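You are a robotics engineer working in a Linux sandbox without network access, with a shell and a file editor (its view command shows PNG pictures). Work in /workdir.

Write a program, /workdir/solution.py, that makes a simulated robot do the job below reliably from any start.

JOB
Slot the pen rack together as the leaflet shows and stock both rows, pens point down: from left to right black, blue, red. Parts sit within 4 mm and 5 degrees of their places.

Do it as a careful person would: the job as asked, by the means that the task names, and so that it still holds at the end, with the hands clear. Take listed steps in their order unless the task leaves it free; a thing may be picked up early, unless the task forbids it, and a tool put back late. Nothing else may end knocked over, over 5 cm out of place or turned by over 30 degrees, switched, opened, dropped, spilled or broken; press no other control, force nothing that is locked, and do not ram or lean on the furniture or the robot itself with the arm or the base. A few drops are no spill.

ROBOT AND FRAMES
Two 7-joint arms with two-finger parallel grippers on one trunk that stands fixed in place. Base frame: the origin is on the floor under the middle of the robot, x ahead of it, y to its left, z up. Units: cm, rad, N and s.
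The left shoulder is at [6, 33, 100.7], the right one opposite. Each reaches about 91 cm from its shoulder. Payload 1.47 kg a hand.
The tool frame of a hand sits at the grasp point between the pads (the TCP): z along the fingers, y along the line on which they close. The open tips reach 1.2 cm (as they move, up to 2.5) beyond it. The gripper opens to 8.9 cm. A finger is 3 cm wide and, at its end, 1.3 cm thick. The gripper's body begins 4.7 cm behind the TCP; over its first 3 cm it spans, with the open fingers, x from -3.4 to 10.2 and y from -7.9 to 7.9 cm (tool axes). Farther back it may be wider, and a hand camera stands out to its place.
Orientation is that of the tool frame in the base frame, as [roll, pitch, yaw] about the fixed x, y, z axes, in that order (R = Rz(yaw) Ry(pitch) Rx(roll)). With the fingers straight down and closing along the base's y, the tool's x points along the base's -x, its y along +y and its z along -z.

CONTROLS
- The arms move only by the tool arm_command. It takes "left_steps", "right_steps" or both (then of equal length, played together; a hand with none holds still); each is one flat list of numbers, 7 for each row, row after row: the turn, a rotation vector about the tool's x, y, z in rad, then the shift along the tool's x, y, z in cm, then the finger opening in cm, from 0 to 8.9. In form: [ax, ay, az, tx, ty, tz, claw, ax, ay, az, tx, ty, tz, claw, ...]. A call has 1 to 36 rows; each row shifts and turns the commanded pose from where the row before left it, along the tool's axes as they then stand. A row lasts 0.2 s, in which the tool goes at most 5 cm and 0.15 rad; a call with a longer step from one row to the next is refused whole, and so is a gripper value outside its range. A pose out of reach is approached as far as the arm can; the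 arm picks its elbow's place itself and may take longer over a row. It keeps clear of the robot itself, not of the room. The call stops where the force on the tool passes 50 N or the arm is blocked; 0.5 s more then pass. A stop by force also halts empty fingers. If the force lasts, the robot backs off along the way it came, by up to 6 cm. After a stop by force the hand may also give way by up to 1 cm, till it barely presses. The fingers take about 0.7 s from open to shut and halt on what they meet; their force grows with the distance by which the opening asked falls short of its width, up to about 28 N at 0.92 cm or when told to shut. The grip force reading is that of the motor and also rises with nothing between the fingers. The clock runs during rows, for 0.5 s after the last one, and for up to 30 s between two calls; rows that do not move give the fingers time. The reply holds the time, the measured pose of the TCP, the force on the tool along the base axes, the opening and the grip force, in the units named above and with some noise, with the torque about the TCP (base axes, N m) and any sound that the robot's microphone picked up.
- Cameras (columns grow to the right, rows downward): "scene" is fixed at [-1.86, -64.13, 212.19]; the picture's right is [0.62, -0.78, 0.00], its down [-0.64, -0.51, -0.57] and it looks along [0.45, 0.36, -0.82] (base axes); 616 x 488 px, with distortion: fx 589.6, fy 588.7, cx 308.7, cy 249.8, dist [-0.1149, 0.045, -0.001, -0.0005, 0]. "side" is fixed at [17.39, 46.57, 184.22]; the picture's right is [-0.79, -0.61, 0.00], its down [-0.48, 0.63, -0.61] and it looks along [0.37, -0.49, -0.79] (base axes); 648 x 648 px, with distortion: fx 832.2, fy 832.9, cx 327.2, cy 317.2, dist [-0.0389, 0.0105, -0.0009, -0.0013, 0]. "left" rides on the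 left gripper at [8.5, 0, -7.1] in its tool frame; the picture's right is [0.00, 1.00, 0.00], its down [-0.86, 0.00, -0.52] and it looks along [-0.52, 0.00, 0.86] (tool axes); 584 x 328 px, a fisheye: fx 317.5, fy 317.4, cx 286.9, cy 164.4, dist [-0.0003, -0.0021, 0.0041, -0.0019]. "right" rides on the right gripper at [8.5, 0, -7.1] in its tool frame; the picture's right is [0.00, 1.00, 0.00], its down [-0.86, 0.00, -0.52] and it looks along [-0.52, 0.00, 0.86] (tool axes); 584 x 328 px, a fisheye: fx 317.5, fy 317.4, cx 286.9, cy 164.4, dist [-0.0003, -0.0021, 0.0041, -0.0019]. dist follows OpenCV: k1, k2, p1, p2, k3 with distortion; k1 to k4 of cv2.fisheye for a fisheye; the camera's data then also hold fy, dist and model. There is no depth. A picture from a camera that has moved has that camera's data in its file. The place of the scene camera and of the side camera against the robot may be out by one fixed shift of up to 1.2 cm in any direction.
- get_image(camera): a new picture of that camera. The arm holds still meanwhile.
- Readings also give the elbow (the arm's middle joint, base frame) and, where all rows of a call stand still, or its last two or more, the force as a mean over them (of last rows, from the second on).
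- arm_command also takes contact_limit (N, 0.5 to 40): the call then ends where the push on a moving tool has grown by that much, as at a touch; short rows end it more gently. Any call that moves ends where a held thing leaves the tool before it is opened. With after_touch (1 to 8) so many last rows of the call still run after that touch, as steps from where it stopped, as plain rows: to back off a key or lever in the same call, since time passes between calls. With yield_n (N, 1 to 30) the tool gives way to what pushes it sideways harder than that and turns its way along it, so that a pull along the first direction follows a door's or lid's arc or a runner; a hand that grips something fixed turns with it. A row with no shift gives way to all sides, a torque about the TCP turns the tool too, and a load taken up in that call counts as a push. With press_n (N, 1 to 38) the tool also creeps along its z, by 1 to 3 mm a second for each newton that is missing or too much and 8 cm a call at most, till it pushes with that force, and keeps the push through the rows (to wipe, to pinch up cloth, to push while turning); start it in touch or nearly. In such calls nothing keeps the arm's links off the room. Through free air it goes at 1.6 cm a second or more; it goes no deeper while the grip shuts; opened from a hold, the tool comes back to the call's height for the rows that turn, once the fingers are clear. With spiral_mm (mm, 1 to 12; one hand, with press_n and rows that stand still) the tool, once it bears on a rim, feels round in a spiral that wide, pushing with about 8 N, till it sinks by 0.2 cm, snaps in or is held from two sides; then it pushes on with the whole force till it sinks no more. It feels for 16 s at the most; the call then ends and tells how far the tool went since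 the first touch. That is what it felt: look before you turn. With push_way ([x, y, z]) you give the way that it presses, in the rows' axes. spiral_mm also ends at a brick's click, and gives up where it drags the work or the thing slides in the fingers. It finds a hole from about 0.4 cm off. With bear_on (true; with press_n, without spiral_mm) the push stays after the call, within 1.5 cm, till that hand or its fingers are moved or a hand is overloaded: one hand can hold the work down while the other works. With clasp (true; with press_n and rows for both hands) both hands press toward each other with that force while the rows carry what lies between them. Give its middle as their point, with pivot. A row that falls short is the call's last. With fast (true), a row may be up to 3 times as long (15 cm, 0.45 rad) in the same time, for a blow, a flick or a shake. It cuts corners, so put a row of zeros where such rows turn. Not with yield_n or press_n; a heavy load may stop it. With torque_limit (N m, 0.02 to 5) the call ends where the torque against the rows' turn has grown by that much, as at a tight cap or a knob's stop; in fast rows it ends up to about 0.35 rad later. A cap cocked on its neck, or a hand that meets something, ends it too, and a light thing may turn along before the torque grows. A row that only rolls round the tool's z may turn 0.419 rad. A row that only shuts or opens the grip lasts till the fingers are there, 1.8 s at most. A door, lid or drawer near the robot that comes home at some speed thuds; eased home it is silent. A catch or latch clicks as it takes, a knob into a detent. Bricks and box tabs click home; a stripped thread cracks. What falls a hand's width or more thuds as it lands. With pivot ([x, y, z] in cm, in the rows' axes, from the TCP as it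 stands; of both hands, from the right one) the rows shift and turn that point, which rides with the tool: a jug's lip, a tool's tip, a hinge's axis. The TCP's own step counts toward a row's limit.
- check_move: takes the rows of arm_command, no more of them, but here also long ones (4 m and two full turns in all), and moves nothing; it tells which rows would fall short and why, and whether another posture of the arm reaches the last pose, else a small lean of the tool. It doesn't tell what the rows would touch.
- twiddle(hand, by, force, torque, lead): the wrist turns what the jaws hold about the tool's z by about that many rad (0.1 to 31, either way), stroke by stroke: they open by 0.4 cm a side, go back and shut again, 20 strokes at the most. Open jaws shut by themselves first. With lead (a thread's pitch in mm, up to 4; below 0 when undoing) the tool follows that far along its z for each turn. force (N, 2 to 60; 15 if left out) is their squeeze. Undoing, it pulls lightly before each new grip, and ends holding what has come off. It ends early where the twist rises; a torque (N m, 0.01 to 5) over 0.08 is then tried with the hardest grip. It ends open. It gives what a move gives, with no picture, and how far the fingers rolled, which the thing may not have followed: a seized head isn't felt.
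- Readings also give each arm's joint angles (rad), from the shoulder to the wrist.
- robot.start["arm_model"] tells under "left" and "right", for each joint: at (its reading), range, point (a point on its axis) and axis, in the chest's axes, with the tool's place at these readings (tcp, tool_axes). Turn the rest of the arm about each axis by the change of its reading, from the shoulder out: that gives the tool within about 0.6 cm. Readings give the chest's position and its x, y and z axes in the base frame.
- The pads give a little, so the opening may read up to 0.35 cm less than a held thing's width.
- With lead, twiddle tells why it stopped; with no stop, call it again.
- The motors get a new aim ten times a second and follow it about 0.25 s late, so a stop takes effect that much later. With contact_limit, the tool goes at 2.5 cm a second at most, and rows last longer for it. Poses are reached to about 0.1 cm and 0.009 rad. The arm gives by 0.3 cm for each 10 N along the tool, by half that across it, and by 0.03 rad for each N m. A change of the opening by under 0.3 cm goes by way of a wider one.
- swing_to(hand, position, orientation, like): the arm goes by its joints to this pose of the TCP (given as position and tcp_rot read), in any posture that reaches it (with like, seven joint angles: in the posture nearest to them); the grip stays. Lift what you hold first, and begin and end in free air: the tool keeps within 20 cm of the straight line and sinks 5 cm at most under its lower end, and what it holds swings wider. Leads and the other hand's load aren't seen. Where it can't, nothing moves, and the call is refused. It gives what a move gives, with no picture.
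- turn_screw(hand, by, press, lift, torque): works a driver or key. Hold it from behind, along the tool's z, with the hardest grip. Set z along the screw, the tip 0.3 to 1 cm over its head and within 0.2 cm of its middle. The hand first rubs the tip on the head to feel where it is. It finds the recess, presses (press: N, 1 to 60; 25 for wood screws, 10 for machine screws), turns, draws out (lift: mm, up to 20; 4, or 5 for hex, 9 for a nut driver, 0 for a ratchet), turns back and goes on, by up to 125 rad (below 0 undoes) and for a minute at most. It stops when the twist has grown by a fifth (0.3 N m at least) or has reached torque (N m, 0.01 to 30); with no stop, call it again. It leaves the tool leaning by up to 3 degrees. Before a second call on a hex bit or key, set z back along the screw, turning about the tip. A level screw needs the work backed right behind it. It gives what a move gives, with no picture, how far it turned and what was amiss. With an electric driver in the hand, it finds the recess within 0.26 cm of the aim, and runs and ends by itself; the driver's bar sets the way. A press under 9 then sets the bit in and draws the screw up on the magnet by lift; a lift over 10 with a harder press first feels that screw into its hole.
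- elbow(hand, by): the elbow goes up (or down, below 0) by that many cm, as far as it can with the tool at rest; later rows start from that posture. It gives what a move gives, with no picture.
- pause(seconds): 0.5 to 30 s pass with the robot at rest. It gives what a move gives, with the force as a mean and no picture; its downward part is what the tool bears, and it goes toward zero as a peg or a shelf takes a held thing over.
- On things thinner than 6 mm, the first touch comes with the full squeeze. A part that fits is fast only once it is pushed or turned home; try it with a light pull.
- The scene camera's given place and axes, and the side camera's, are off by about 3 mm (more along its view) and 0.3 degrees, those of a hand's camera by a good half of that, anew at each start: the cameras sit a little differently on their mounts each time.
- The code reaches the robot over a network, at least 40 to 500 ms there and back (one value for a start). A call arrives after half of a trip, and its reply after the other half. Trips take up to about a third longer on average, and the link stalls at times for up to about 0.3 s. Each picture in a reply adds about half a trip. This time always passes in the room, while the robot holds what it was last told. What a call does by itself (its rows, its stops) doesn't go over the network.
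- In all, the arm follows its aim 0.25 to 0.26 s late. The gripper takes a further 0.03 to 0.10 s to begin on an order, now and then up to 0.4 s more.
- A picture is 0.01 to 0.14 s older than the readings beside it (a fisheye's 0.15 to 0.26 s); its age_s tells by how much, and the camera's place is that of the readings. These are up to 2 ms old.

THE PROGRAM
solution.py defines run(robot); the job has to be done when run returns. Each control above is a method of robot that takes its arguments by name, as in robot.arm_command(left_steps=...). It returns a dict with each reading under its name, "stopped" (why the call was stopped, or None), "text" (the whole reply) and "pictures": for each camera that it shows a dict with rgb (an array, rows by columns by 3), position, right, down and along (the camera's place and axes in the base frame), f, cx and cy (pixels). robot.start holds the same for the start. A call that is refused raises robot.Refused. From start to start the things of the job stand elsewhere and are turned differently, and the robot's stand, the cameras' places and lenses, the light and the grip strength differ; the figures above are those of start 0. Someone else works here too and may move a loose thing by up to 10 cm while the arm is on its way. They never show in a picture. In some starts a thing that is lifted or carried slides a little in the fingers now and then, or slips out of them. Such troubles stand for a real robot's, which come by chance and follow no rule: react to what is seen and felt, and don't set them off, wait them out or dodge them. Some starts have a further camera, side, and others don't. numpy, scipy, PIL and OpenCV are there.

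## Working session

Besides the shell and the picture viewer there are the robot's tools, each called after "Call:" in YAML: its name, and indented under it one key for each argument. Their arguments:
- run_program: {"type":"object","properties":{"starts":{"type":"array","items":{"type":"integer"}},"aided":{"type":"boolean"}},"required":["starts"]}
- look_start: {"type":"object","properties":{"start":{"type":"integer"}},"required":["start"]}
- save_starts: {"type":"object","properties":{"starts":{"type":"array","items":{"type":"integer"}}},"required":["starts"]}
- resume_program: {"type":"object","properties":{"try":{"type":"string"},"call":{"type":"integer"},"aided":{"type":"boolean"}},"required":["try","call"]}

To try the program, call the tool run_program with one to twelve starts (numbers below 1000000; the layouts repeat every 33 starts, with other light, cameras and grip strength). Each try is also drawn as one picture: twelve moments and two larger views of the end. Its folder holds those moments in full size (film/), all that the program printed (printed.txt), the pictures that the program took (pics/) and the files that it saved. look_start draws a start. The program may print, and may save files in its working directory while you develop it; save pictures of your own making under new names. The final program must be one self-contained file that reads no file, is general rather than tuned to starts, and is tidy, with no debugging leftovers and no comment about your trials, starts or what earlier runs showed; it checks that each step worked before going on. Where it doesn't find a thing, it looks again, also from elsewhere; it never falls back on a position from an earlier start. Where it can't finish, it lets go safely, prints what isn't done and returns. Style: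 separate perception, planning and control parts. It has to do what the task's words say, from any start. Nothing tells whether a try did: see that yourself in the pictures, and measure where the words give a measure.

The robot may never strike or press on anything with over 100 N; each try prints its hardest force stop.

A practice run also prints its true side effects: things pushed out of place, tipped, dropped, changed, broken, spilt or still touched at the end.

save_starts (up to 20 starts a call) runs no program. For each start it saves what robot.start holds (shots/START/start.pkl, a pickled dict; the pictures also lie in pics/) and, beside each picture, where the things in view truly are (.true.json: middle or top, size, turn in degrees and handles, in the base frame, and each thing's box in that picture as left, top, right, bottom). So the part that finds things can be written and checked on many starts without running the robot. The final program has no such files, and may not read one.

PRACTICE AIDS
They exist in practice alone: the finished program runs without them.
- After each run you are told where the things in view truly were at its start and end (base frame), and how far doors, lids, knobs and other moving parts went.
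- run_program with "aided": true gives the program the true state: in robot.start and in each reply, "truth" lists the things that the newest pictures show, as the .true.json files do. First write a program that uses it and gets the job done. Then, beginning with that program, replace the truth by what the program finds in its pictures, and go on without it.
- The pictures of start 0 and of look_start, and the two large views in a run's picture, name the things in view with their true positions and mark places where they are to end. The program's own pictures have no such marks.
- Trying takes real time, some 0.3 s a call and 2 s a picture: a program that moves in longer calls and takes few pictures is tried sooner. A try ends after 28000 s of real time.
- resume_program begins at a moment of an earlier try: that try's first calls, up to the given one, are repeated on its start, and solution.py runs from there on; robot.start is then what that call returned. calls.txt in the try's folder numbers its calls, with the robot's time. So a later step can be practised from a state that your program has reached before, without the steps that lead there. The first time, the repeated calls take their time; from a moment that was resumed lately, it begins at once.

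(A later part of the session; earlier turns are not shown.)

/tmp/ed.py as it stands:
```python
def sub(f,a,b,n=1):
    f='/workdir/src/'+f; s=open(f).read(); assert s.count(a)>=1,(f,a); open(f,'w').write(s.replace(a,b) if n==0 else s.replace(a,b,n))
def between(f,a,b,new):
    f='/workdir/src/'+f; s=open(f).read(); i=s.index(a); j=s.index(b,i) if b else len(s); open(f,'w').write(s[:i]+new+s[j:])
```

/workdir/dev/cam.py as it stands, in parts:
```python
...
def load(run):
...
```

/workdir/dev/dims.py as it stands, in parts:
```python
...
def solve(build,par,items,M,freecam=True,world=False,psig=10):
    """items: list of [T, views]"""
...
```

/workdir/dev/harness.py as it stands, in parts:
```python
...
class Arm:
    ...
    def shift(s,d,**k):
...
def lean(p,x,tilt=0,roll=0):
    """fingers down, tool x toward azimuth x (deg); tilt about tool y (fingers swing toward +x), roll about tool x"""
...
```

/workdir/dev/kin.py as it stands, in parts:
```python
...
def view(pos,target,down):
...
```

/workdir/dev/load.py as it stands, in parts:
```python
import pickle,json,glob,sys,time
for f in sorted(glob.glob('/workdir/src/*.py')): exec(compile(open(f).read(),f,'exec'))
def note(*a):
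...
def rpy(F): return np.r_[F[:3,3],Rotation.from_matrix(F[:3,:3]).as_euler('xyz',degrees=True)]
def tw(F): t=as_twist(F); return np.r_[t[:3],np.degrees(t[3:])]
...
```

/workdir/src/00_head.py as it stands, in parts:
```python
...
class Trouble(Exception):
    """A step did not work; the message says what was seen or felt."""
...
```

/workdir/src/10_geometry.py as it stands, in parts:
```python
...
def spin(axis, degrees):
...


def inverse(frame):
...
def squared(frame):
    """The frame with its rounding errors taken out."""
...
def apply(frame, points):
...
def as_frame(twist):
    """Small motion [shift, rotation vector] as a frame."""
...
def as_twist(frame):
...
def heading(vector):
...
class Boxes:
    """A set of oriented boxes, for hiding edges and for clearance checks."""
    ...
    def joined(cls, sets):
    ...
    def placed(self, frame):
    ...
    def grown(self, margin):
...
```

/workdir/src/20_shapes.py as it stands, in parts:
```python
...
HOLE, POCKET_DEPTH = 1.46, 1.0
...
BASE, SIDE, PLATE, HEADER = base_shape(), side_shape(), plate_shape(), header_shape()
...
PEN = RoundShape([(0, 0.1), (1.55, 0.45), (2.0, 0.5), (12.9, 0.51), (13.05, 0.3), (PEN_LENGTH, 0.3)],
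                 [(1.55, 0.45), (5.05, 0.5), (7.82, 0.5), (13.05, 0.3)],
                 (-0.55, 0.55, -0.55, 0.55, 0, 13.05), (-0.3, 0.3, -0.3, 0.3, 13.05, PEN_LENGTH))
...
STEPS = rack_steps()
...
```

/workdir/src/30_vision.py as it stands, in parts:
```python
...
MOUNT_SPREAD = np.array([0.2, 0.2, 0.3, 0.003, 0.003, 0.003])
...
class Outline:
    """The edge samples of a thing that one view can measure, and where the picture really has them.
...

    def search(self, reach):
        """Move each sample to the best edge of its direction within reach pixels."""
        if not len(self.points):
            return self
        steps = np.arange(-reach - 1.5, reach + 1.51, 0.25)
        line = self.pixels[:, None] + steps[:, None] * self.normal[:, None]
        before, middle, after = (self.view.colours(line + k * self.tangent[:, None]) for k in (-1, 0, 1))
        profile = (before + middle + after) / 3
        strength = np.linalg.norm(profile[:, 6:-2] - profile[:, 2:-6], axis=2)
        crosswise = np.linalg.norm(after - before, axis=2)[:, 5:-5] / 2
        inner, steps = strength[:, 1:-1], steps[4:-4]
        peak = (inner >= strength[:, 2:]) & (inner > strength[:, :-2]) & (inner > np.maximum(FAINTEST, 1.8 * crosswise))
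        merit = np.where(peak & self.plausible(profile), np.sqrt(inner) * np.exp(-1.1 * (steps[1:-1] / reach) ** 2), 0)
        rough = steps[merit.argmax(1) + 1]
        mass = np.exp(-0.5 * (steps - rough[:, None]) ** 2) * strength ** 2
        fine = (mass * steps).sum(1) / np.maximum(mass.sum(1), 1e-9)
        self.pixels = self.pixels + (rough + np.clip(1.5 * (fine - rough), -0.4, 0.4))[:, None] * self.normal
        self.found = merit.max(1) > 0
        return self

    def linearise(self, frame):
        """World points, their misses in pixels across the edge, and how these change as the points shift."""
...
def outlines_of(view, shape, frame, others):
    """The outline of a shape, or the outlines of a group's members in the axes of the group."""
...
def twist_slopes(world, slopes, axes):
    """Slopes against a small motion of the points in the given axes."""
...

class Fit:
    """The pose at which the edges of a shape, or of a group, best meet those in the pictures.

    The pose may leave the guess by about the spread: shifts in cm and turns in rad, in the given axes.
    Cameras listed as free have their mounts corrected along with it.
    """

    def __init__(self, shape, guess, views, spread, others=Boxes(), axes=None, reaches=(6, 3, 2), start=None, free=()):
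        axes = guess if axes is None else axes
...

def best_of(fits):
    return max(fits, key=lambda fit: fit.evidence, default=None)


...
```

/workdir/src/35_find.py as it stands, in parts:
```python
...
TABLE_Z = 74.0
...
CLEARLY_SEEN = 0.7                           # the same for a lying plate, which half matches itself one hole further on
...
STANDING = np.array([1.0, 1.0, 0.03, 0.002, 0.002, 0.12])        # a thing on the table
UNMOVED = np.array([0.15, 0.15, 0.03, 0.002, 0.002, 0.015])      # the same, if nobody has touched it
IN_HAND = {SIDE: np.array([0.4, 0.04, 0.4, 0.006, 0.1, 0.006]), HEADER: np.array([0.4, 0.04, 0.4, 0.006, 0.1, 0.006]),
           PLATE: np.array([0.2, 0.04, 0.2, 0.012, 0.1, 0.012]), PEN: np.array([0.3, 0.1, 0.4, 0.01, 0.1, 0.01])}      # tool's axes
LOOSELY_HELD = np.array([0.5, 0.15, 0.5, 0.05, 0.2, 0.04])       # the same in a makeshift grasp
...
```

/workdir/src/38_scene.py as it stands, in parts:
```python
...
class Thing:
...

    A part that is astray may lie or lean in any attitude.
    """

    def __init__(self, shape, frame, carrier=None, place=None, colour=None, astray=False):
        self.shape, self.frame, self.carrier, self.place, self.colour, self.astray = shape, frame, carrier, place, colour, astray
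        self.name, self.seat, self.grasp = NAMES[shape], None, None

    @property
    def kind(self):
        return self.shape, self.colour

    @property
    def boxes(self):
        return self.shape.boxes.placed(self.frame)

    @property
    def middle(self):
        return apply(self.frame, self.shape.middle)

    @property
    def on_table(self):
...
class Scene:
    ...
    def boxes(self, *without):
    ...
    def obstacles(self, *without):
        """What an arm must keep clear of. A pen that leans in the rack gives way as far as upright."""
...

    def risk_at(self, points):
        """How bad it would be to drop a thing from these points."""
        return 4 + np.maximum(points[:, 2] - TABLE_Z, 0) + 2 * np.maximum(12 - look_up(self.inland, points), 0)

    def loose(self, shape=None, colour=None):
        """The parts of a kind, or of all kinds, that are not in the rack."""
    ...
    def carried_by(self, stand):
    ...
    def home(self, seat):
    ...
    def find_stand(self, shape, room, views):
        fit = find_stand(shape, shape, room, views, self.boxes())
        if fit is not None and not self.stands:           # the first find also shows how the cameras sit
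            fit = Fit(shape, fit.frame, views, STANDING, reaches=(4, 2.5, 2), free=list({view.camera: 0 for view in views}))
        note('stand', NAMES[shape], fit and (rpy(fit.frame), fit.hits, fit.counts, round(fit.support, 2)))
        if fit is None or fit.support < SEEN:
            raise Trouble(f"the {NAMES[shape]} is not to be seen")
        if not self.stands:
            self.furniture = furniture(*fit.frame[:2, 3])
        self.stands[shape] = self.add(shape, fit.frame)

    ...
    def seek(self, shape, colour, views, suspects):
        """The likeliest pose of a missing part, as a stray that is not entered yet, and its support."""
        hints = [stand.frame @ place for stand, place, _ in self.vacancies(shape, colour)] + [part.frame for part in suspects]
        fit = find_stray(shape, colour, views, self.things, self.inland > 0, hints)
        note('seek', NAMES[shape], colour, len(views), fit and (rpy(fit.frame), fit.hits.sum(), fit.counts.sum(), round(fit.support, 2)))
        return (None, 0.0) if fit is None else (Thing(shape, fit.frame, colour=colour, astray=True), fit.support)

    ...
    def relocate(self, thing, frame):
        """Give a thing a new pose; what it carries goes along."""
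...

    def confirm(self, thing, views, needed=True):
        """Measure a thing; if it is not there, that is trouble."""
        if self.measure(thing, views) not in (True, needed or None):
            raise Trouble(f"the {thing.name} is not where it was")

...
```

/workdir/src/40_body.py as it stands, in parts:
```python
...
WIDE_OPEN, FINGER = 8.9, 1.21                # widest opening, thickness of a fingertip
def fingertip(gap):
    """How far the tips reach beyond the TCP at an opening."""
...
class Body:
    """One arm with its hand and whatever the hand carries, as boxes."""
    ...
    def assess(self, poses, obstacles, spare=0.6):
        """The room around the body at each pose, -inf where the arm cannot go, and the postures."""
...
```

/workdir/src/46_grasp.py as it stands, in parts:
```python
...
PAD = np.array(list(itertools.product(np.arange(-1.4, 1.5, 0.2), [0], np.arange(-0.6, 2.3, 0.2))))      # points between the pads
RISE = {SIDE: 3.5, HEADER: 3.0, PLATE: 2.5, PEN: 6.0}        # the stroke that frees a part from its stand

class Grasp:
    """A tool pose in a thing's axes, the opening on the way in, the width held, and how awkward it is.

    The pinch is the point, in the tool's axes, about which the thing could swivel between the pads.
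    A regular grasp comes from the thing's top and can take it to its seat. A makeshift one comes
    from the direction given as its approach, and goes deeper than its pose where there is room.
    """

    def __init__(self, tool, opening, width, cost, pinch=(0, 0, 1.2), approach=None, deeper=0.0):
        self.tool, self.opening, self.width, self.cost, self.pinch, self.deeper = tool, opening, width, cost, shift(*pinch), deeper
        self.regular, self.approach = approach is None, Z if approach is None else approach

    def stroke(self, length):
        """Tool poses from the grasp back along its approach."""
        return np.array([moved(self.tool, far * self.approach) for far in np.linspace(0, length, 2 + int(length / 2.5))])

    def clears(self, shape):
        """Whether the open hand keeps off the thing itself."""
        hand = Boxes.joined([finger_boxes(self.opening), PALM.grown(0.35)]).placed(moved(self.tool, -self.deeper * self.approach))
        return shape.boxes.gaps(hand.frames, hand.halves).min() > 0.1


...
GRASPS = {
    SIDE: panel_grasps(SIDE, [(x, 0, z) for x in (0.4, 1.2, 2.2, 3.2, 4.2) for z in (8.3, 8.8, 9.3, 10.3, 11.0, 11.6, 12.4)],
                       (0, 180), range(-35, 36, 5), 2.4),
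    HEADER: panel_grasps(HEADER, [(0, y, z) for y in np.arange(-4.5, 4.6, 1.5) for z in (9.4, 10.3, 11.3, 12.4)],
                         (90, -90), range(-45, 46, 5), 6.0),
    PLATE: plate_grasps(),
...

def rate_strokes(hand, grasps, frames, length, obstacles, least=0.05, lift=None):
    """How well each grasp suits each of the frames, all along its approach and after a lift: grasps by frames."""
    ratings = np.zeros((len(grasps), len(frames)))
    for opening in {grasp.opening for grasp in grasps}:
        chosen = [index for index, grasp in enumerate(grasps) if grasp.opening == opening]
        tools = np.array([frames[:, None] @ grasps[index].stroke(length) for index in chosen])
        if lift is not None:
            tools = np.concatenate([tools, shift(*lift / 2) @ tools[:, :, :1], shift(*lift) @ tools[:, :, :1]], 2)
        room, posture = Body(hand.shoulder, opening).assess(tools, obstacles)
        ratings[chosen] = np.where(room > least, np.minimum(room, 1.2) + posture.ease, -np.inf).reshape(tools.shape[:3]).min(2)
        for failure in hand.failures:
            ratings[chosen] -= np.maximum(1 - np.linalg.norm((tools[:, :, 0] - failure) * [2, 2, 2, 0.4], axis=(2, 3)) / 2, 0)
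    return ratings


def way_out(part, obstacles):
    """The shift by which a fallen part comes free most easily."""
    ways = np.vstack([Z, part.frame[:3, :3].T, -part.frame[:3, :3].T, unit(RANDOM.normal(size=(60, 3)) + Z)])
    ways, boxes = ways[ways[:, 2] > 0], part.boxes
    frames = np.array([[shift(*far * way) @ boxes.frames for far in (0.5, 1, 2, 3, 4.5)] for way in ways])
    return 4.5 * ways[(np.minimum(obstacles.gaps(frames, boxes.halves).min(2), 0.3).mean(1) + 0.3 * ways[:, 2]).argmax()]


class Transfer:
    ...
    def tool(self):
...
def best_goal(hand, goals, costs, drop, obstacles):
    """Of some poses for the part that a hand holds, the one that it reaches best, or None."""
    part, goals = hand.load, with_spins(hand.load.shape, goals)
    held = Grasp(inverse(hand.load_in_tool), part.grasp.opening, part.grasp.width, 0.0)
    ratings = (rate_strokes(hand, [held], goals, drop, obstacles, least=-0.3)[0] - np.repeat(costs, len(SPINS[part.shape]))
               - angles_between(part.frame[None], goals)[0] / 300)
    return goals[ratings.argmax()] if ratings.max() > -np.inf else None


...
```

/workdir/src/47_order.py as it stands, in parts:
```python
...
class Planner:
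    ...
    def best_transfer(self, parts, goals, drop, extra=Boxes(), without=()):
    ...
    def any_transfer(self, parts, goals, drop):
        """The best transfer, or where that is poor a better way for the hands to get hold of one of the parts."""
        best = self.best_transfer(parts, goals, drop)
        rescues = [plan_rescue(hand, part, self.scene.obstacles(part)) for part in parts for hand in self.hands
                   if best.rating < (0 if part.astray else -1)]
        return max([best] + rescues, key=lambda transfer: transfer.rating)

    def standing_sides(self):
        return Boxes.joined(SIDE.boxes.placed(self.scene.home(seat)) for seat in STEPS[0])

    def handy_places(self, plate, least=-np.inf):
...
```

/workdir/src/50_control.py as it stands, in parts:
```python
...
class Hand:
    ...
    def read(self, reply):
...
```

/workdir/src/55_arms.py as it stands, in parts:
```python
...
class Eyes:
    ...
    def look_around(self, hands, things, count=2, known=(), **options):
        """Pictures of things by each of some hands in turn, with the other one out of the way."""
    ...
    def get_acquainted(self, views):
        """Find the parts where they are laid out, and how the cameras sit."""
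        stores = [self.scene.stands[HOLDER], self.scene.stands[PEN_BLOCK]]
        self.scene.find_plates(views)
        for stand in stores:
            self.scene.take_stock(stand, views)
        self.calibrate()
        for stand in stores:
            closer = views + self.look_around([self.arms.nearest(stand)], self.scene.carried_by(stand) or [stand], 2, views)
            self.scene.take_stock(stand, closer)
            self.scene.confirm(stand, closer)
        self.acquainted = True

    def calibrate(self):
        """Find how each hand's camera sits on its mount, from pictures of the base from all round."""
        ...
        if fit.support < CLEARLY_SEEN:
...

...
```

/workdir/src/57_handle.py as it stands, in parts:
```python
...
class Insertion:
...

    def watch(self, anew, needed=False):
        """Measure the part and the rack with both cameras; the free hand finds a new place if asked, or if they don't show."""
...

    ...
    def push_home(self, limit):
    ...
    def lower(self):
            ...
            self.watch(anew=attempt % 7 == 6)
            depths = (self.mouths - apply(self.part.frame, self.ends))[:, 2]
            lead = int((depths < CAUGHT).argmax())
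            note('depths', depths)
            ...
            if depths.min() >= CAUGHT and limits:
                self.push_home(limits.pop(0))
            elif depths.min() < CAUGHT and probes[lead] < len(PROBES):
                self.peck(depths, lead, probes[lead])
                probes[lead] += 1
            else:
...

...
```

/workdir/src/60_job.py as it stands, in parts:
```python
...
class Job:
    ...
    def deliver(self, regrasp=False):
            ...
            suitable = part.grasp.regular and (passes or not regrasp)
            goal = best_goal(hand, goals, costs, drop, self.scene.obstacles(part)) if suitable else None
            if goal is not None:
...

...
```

```bash
cd /workdir && cat > /tmp/e.py <<'EOF'
exec(open('/tmp/ed.py').read())
between('30_vision.py','class Fit:','def best_of(','''def add_misses(information, pull, outline, misses, rows, scale):
    """Add an outline to the normal equations; samples that miss by more than the scale count less."""
    weights = outline.weight * outline.found / (1 + (misses / scale) ** 2)
    return information + rows.T @ (rows * weights[:, None]), pull + rows.T @ (weights * misses)


class Fit:
    """The pose at which the edges of a shape, or of a group, best meet those in the pictures.

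    The pose may leave the guess by about the spread: shifts in cm and turns in rad, in the given axes.
    """

    def __init__(self, shape, guess, views, spread, others=Boxes(), axes=None, reaches=(6, 3, 2), start=None):
        axes, state = guess if axes is None else axes, np.zeros(6) if start is None else start
        self.frame = axes @ as_frame(state) @ inverse(axes) @ guess
        for reach in reaches:
            self.outlines = [outline.search(reach) for view in views for outline in outlines_of(view, shape, self.frame, others)]
            for scale in (reach / 2, reach / 4, max(0.4, reach / 6)):
                equations, self.misses = (np.diag(spread ** -2.0), state / spread ** 2), []
                for outline in self.outlines:
                    world, misses, slopes = outline.linearise(self.frame)
                    equations = add_misses(*equations, outline, misses, twist_slopes(world, slopes, axes @ as_frame(state)), scale)
                    self.misses.append(misses)
                state = state - np.linalg.solve(*equations)
                self.frame = squared(axes @ as_frame(state) @ inverse(axes) @ guess)
        self.hits = sum((outline.found & (abs(misses) < outline.leeway)).sum() for outline, misses in zip(self.outlines, self.misses))
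        self.count = sum(len(outline.points) for outline in self.outlines)
        self.support, self.evidence = self.hits / (self.count + 5.0), self.hits - 0.45 * self.count


def fit_mounts(shapes, guesses, views, spread, others):
    """Correct how the cameras sit on their mounts, along with the poses of some shapes that others may hide; returns these poses."""
    cameras, frames = list({view.camera: 0 for view in views}), guesses
    prior = np.concatenate([spread] * len(shapes) + [MOUNT_SPREAD] * len(cameras)) ** -2.0
    state = np.array([np.zeros(6)] * len(shapes) + [as_twist(camera.error) for camera in cameras])
    for reach in (6, 3, 2):
        outlines = [[Outline(view, *entry).search(reach) for view in views] for entry in zip(shapes, frames, others)]
        for scale in (reach / 2, reach / 4, max(0.4, reach / 6)):
            equations = np.diag(prior), prior * state.ravel()
            for index, frame in enumerate(frames):
                for outline in outlines[index]:
                    world, misses, slopes = outline.linearise(frame)
                    rows = np.zeros((len(world), *state.shape))
                    rows[:, index] = twist_slopes(world, slopes, frame)
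                    rows[:, len(shapes) + cameras.index(outline.view.camera)] = -twist_slopes(world, slopes, outline.view.pose)
                    equations = add_misses(*equations, outline, misses, rows.reshape(-1, state.size), scale)
            state = state - np.linalg.solve(*equations).reshape(state.shape)
            frames = [guess @ as_frame(twist) for guess, twist in zip(guesses, state)]
            for camera, twist in zip(cameras, state[len(shapes):]):
                camera.error = as_frame(twist)
    return frames


''')
import glob,os
for f in glob.glob('/workdir/src/*.py'):
    s=open(f).read(); t=s.replace('.counts.sum()','.count').replace('.hits.sum()','.hits').replace('fit.counts','fit.count')
    if t!=s: open(f,'w').write(t)
sub('38_scene.py','''            fit = Fit(shape, fit.frame, views, STANDING, reaches=(4, 2.5, 2), free=list({view.camera: 0 for view in views}))
''','''            fit = Fit(shape, *fit_mounts([shape], [fit.frame], views, STANDING, [Boxes()]), views, STANDING, reaches=(2,))
''')
sub('38_scene.py','''    def confirm(self, thing, views, needed=True):''','''    def calibrate(self, views):
        """Find how the cameras sit on their mounts, from the white things on the table."""
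        things, errors = [self.base] + self.loose(PLATE), {view.camera: view.camera.error for view in views}
        frames = fit_mounts([thing.shape for thing in things], [thing.expected for thing in things], views, STANDING,
                            [self.boxes(thing) for thing in things])
        support = Fit(BASE, frames[0], views, UNMOVED, self.boxes(self.base), reaches=(2,)).support
        note('calib', rpy(frames[0]), round(support, 2), *[tw(camera.error) for camera in errors])
        if support < CLEARLY_SEEN:
            for camera, error in errors.items():
                camera.error = error
            raise Trouble("the base is not where it was")
        for thing, frame in zip(things, frames):
            self.relocate(thing, frame)

    def confirm(self, thing, views, needed=True):''')
between('55_arms.py','    def calibrate(self):','    def search(','')
sub('55_arms.py','''        self.calibrate()
''','''        close = [view for hand in self.hands for view in self.look_around([hand], [self.scene.base], 3, with_mount=True)]
        self.scene.calibrate(views + close)
''')
# pens: the pinch's axes are those of the pen
sub('46_grasp.py','''    The pinch is the point, in the tool's axes, about which the thing could swivel between the pads.
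''','''    The pinch is the point, in the tool's axes, about which the thing could swivel between the pads; its z axis
    points the way that the thing would slide.
''')
sub('46_grasp.py','''        self.tool, self.opening, self.width, self.cost, self.pinch, self.deeper = tool, opening, width, cost, shift(*pinch), deeper
        self.regular, self.approach = approach is None, Z if approach is None else approach
''','''        self.tool, self.opening, self.width, self.cost, self.deeper = tool, opening, width, cost, deeper
        self.regular, self.approach = approach is None, Z if approach is None else approach
        self.pinch = shift(*pinch) @ spin(Y, heading(-tool[2, 2::-2]))
''')
sub('35_find.py',"PEN: np.array([0.3, 0.1, 0.4, 0.01, 0.1, 0.01])}      # tool's axes","PEN: np.array([0.12, 0.1, 0.4, 0.01, 0.025, 0.01])}   # pinch's axes")
EOF
python3 /tmp/e.py; cat > /tmp/t.py <<'EOF'
exec(open('/workdir/dev/load.py').read())
for g in GRASPS[PEN][:3]+GRASPS[SIDE][:2]+GRASPS[PLATE][:1]+GRASPS[HEADER][:1]: print((g.tool@g.pinch)[:3,2])
EOF
python3 /tmp/t.py; grep -n "pinch" src/*.py | cut -c1-170
```

```text
[-0. -0. -1.]
[ 0. -0. -1.]
[-0. -0. -1.]
[ 0. -0. -1.]
[ 0. -0. -1.]
[ 0. -0. -1.]
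[ 0. -0. -1.]
src/35_find.py:16:           PLATE: np.array([0.2, 0.04, 0.2, 0.012, 0.1, 0.012]), PEN: np.array([0.12, 0.1, 0.4, 0.01, 0.025, 0.01])}   # pinch's axes
src/35_find.py:112:def fit_slid(fit, shape, guess, views, spread, others, pinch):
src/35_find.py:114:    down, wider = -unit(pinch[2, :3] * [1, 0, 1]), spread * [3, 2, 3, 2, 2, 2]
src/35_find.py:116:    best = best_of(Fit(shape, guess, views, wider, others, pinch, reaches=(9, 5, 3, 2), start=start) for start in starts)
src/38_scene.py:53:            return IN_HAND[self.shape] if self.grasp.regular else LOOSELY_HELD, self.frame @ self.grasp.tool @ self.grasp.pinch
src/46_grasp.py:12:    The pinch is the point, in the tool's axes, about which the thing could swivel between the pads; its z axis
src/46_grasp.py:18:    def __init__(self, tool, opening, width, cost, pinch=(0, 0, 1.2), approach=None, deeper=0.0):
src/46_grasp.py:21:        self.pinch = shift(*pinch) @ spin(Y, heading(-tool[2, 2::-2]))
src/46_grasp.py:40:            pinch, higher = touching.mean(0), shape.boxes.holds(apply(tool, PAD) + SLIDE * Z)
src/46_grasp.py:41:            breadth, lever = np.linalg.norm(touching - pinch, axis=1).mean(), np.linalg.norm((apply(tool, pinch) - shape.middle)[:2])
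src/46_grasp.py:43:                                + max(0, 1.1 - breadth) + 0.6 * max(0, 0.6 - higher.mean()), pinch))
src/46_grasp.py:63:    """Shallow pinches of a flat part from all round its rim; the y axis of the plane stands on its faces."""
src/46_grasp.py:69:            tool, pinch = lane @ shift(0, 0, depths[first]), PAD[touching[first]].mean(0)
src/46_grasp.py:70:            cost = 0.2 + np.linalg.norm(apply(tool, pinch) - shape.middle) / 25
src/46_grasp.py:71:            grasps += [Grasp(tool @ spin(Z, roll), 1.7, SHEET, cost, apply(spin(Z, roll), pinch), -lane[:3, 2], 1.2) for roll in (0, 180)]
src/46_grasp.py:122:    though a fallen one is best pinched level, and the closing fingers stand the header up in its slot or lean it over."""
src/50_control.py:63:        offset = as_twist(inverse(self.tool @ grasp.pinch) @ frame @ grasp.tool @ grasp.pinch) * [1, 0, 1, 0, 1, 0]
src/50_control.py:64:        part.frame = self.tool @ grasp.pinch @ as_frame(offset) @ inverse(grasp.tool @ grasp.pinch)
```

```bash
cd /workdir && cat > /tmp/e.py <<'EOF'
exec(open('/tmp/ed.py').read())
sub('46_grasp.py','''    The pinch is the point, in the tool's axes, about which the thing could swivel between the pads; its z axis
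    points the way that the thing would slide.
''','''    The pinch is the frame, in the tool's axes, about which the thing could swivel between the pads; its z runs down the thing.
''')
between('46_grasp.py','def rate_strokes(','def way_out(','''def rate_strokes(hand, grasps, frames, length, obstacles, lift=None):
    """How well each grasp suits each of the frames, all along its approach and after a lift: grasps by frames.

    As a last resort the hand may brush against things, but the fingertips must stay above the table.
    """
    ratings = np.zeros((len(grasps), len(frames)))
    for opening in {grasp.opening for grasp in grasps}:
        chosen = [index for index, grasp in enumerate(grasps) if grasp.opening == opening]
        tools = np.array([frames[:, None] @ grasps[index].stroke(length) for index in chosen])
        if lift is not None:
            tools = np.concatenate([tools, shift(*lift / 2) @ tools[:, :, :1], shift(*lift) @ tools[:, :, :1]], 2)
        room, posture = Body(hand.shoulder, opening).assess(tools, obstacles)
        upward = tools.reshape(-1, 4, 4)[:, 2]
        tips = upward @ (0, 0, fingertip(opening), 1) - abs(upward) @ (1.5, opening / 2 + FINGER, 0, 0)
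        merit = np.minimum(room, 1.2) + posture.ease + np.where(room < 0.05, 4 * room - 2.5, 0)
        ratings[chosen] = np.where((room > -BRUSH) & (tips > TABLE_Z - 0.2), merit, -np.inf).reshape(tools.shape[:3]).min(2)
        for failure in hand.failures:
            ratings[chosen] -= np.maximum(1 - np.linalg.norm((tools[:, :, 0] - failure) * [2, 2, 2, 0.4], axis=(2, 3)) / 2, 0)
    return ratings


''')
sub('46_grasp.py','''RISE = {''','''BRUSH = 0.4                                  # how far the hand's boxes, which are on the large side, may overlap a thing
RISE = {''')
sub('46_grasp.py',"drop, obstacles, least=-0.3)[0]","drop, obstacles)[0]")
sub('38_scene.py','''    def risk_at(self, points):''','''    def leaning(self):
        """The pens in the rack as they really lean."""
        return Boxes.joined(part.boxes for part in self.carried_by(self.base) if part.shape is PEN)

    def risk_at(self, points):''')
sub('47_order.py','''        best = self.best_transfer(parts, goals, drop)
''','''        best = self.best_transfer(parts, goals, drop, self.scene.leaning())
        best = self.best_transfer(parts, goals, drop) if best.rating < -1 else best
''')
sub('47_order.py','''    def standing_sides(self):
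        return Boxes.joined(SIDE.boxes.placed(self.scene.home(seat)) for seat in STEPS[0])
''','''    def goal_for(self, hand, goals, costs, drop):
        """The goal that suits the part in a hand best, clear of leaning pens if that can be had, or None."""
        options = (best_goal(hand, goals, costs, drop, Boxes.joined([extra, self.scene.obstacles(hand.load)]))
                   for extra in (self.scene.leaning(), Boxes()))
        return next((goal for goal in options if goal is not None), None)

    def standing_sides(self):
        """The room that the side panels will take, with their play."""
        return Boxes.joined(SIDE.boxes.placed(self.scene.home(seat)) for seat in STEPS[0]).grown(0.2)
''')
sub('60_job.py',"goal = best_goal(hand, goals, costs, drop, self.scene.obstacles(part)) if suitable else None","goal = self.planner.goal_for(hand, goals, costs, drop) if suitable else None")
sub('57_handle.py','''    def watch(self, anew''','''    @property
    def depths(self):
        """How far each end is in its opening."""
        return (self.mouths - apply(self.part.frame, self.ends))[:, 2]

    def watch(self, anew''')
sub('57_handle.py','''            depths = (self.mouths - apply(self.part.frame, self.ends))[:, 2]
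''','''            depths = self.depths
''')
sub('57_handle.py','''                self.push_home(limits.pop(0))
''','''                self.push_home(limits.pop(0))
                if self.seat.shape is PEN and self.depths[0] > self.seat.entry - 0.75 * POCKET_DEPTH:
                    return                   # its point is in the pocket, and too little of it shows for another look
''')
EOF
python3 /tmp/e.py; OMP_NUM_THREADS=1 timeout 570 python3 dev/dry.py 22 27 12 14 4 6 11 21 0 1 | cut -c1-220
```

```text
22 ok sim 696 cpu 51 pics 153 calls 279 ho:l0.9 [87. 44. -0.] ho:l1.1 [64. 49. 80.] si:l0.8 si:l0.2 ho:l0.9 ho:l1.0 he:l1.2 pe:r1.0 pe:r0.7 pe:r0.6 pe:r1.2 pe:l1.2 pe:l1.3
27 ok sim 626 cpu 35 pics 143 calls 249 si:l0.6 si:l0.3 ho:r1.2 ho:r1.3 he:l1.1 pe:r0.8 pe:r0.7 pe:l0.8 pe:l0.8 pe:r0.9 pe:r1.2
12 ok sim 634 cpu 41 pics 143 calls 249 si:l1.1 si:l0.2 ho:l1.3 ho:l1.1 he:l1.6 pe:r0.8 pe:r0.7 pe:l0.7 pe:r1.0 pe:r1.2 pe:r1.2
14 ok sim 661 cpu 40 pics 143 calls 251 si:l0.6 si:l0.1 ho:l1.3 ho:l0.6 he:l1.5 pe:r0.8 pe:r0.7 pe:l0.9 pe:r1.1 pe:r1.2 pe:r1.2
 4 ok sim 726 cpu 48 pics 153 calls 282 ho:l0.1 [64. 52. 80.] ho:r0.6 [ 82. -18.  60.] si:l1.0 si:l0.2 ho:r1.1 ho:l1.0 he:l1.2 pe:r1.0 pe:r0.7 pe:l0.6 pe:r1.2 pe:r1.1 pe:l1.2
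 6 ok sim 698 cpu 51 pics 153 calls 278 ho:l0.1 [ 57. -21.  -0.] ho:l0.5 [87. 39.  0.] si:l0.9 si:l-0.1 ho:l1.1 ho:l0.9 he:l1.1 pe:r1.0 pe:r0.7 pe:r0.6 pe:r0.9 pe:l0.8 pe:r1.3
11 ok sim 676 cpu 42 pics 143 calls 254 si:l-0.1 si:l-0.1 ho:r0.9 ho:r0.2 he:l0.2 pe:r0.8 pe:r0.6 pe:l0.7 pe:r0.7 pe:r1.0 pe:r1.2
21 ok sim 691 cpu 43 pics 148 calls 268 ho:r0.4 [ 65. -36.  60.] si:l0.7 si:l-0.1 ho:r1.0 ho:r0.8 he:r0.8 pe:r0.8 pe:r0.7 pe:l0.5 pe:r0.9 pe:r1.0 pe:r1.2
 0 ok sim 652 cpu 43 pics 143 calls 252 si:l0.4 si:l-0.2 ho:r0.7 ho:r0.6 he:r0.7 pe:r0.8 pe:r0.6 pe:r0.5 pe:r1.0 pe:r1.2 pe:r1.2
 1 ok sim 642 cpu 42 pics 143 calls 250 si:l1.1 si:l0.2 ho:r1.1 ho:r0.6 he:l1.5 pe:r1.1 pe:r0.7 pe:l0.7 pe:r1.2 pe:r1.0 pe:l1.3
```

```bash
cd /workdir; ls; wc -l src/*; cat dev/build.py; cat dev/tail.py; cat /tmp/ed.py; nproc
```

```text
cases
dev
pics
runs
shots
solution.py
src
start0
v
    26 src/00_head.py
   228 src/10_geometry.py
   242 src/20_shapes.py
   261 src/30_vision.py
   145 src/35_find.py
   154 src/36_strays.py
   330 src/38_scene.py
    96 src/40_body.py
   121 src/45_plan.py
   269 src/46_grasp.py
    91 src/47_order.py
   148 src/50_control.py
   189 src/55_arms.py
   223 src/57_handle.py
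   101 src/60_job.py
  2624 total
"""build.py [exp.py] [--replay RUN CALL] [--final]"""
import sys,glob
a=sys.argv[1:]; src=''.join(open(f).read() for f in sorted(glob.glob('/workdir/src/*.py')))
if '--final' in a: open('/workdir/solution.py','w').write(src.rstrip()+'\n'); sys.exit()
rep=()
if '--replay' in a: i=a.index('--replay'); rep=(f'/workdir/runs/{a[i+1]}/log.pkl',int(a[i+2])); a=a[:i]+a[i+3:]
out='/workdir/solution.py'
if '--out' in a: i=a.index('--out'); out=a[i+1]; a=a[:i]+a[i+2:]
open(out,'w').write(src+''.join(open(f).read()+'\n' for f in a)+f'REPLAY={rep!r}\n'+open('/workdir/dev/tail.py').read())
# ---------------------------------------------------------------- development harness
import pickle, time, sys, traceback, os
np.set_printoptions(precision=2, suppress=True, linewidth=170)
class EndOfLog(BaseException): pass
class Recorder:
    def __init__(s, robot, replay=None, upto=0):
        s.robot=robot; s.Refused=robot.Refused if robot else type('Refused',(Exception,),{})
        s.old=pickle.load(open(replay,'rb'))[:upto+1] if replay else []
        s.start=s.old[0][2] if s.old else robot.start
        s.log=[('start',{},s.start)]; s.time=0; s.truth=s.start.get('truth')
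    def __getattr__(s,n):
        def f(**k):
            i=len(s.log)
            if i<len(s.old):
                m,k0,o=s.old[i]
                if m!=n or k0.keys()!=k.keys(): raise EndOfLog(f'replay differs at {i}: {m} {list(k0)} vs {n} {list(k)}')
                if 'refused' in o: s.log.append((n,k,o)); raise s.Refused(o['refused'])
            else:
                if s.robot is None: raise EndOfLog('end')
                try: o=getattr(s.robot,n)(**k)
                except s.Refused as e:
                    s.log.append((n,k,{'refused':str(e)})); raise
            s.log.append((n,k,o)); s.time=o.get('time',s.time)
            if 'truth' in o: s.truth=o['truth']
            return o
        return f
REC=None
NOTES=None
def note(*a):
    print(f'[{len(REC.log)-1} {REC.time:.0f}s]',*a,file=NOTES or sys.stdout,flush=True)
def rpy(F): return np.r_[F[:3,3],Rotation.from_matrix(F[:3,:3]).as_euler('xyz',degrees=True)]
def tw(F): t=as_twist(F); return np.r_[t[:3],np.degrees(t[3:])]
def extra(o): return ' | '.join(l for l in o['text'].split('\n') if not l.startswith(('left_','right_','time','chest','left joints','right joints')))[:400]
_call=Hand.call
def call(self,control,**k):
    o=_call(self,control,**k); opts={a:b for a,b in k.items() if not a.endswith('_steps') and control=='arm_command'}
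    if opts or o.get('stopped') or extra(o) or VERBOSE: note(self.name[0],control[:5],opts,self.tool[:3,3],'F',self.force,'gap',self.gap,extra(o))
    return o
Hand.call=call
_view_init=View.__init__
def view_init(s,camera,given,blocked,rgb=None):
    _view_init(s,camera,given,blocked,rgb); s.rgb=rgb
View.__init__=view_init
def plain_scene(S):
    def t(x): return dict(name=x.name,frame=x.frame.copy(),carrier=x.carrier and x.carrier.name,place=x.place,colour=x.colour,astray=x.astray,seat=x.seat and x.seat.name)
    return dict(things=[t(x) for x in S.things],gone=[t(x) for x in S.gone],inland=S.inland)
_search=Eyes.search
def search(E,kind,views):
    d=dict(kind=(NAMES[kind[0]],kind[1]),before=plain_scene(E.scene),first=len(views)); r=None
    try:
        r=_search(E,kind,views); return r
    finally:
        d.update(result=r,after=plain_scene(E.scene),truths={i:o['truth'] for i,(_,_,o) in list(enumerate(REC.log))[-150:] if 'truth' in o and o.get('pictures')},
          start={h.name:{k:v for k,v in REC.start['pictures'][h.name].items() if k!='truth'} for h in E.hands},cams={h.name:(h.camera.error,h.camera.gains) for h in E.hands},
          views=[(next(h.name for h in E.hands if h.camera is v.camera),v.given,v.blocked.frames,v.blocked.halves,cv2.imencode('.png',np.asarray(v.rgb,np.uint8))[1]) for v in views])
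        pickle.dump(d,open(os.path.join(os.environ.get('DUMP','.'),f'search_{len(REC.log)-1:04d}.pkl'),'wb'))
Eyes.search=search
VERBOSE=False
_run=globals().get('main_run') or run
def run(robot,replay=REPLAY):
    global REC,NOTES
    if robot: NOTES=open('notes.txt','w')
    REC=Recorder(robot,*replay); t=time.process_time()
    try: _run(REC)
    except EndOfLog as e: print('ENDOFLOG',e)
    except Exception: traceback.print_exc(file=NOTES or sys.stdout); print(traceback.format_exc()[-300:])
    finally:
        note('cpu',round(time.process_time()-t))
        if robot: pickle.dump(REC.log,open('log.pkl','wb'))
def sub(f,a,b,n=1):
    f='/workdir/src/'+f; s=open(f).read(); assert s.count(a)>=1,(f,a); open(f,'w').write(s.replace(a,b) if n==0 else s.replace(a,b,n))
def between(f,a,b,new):
    f='/workdir/src/'+f; s=open(f).read(); i=s.index(a); j=s.index(b,i) if b else len(s); open(f,'w').write(s[:i]+new+s[j:])
2
```

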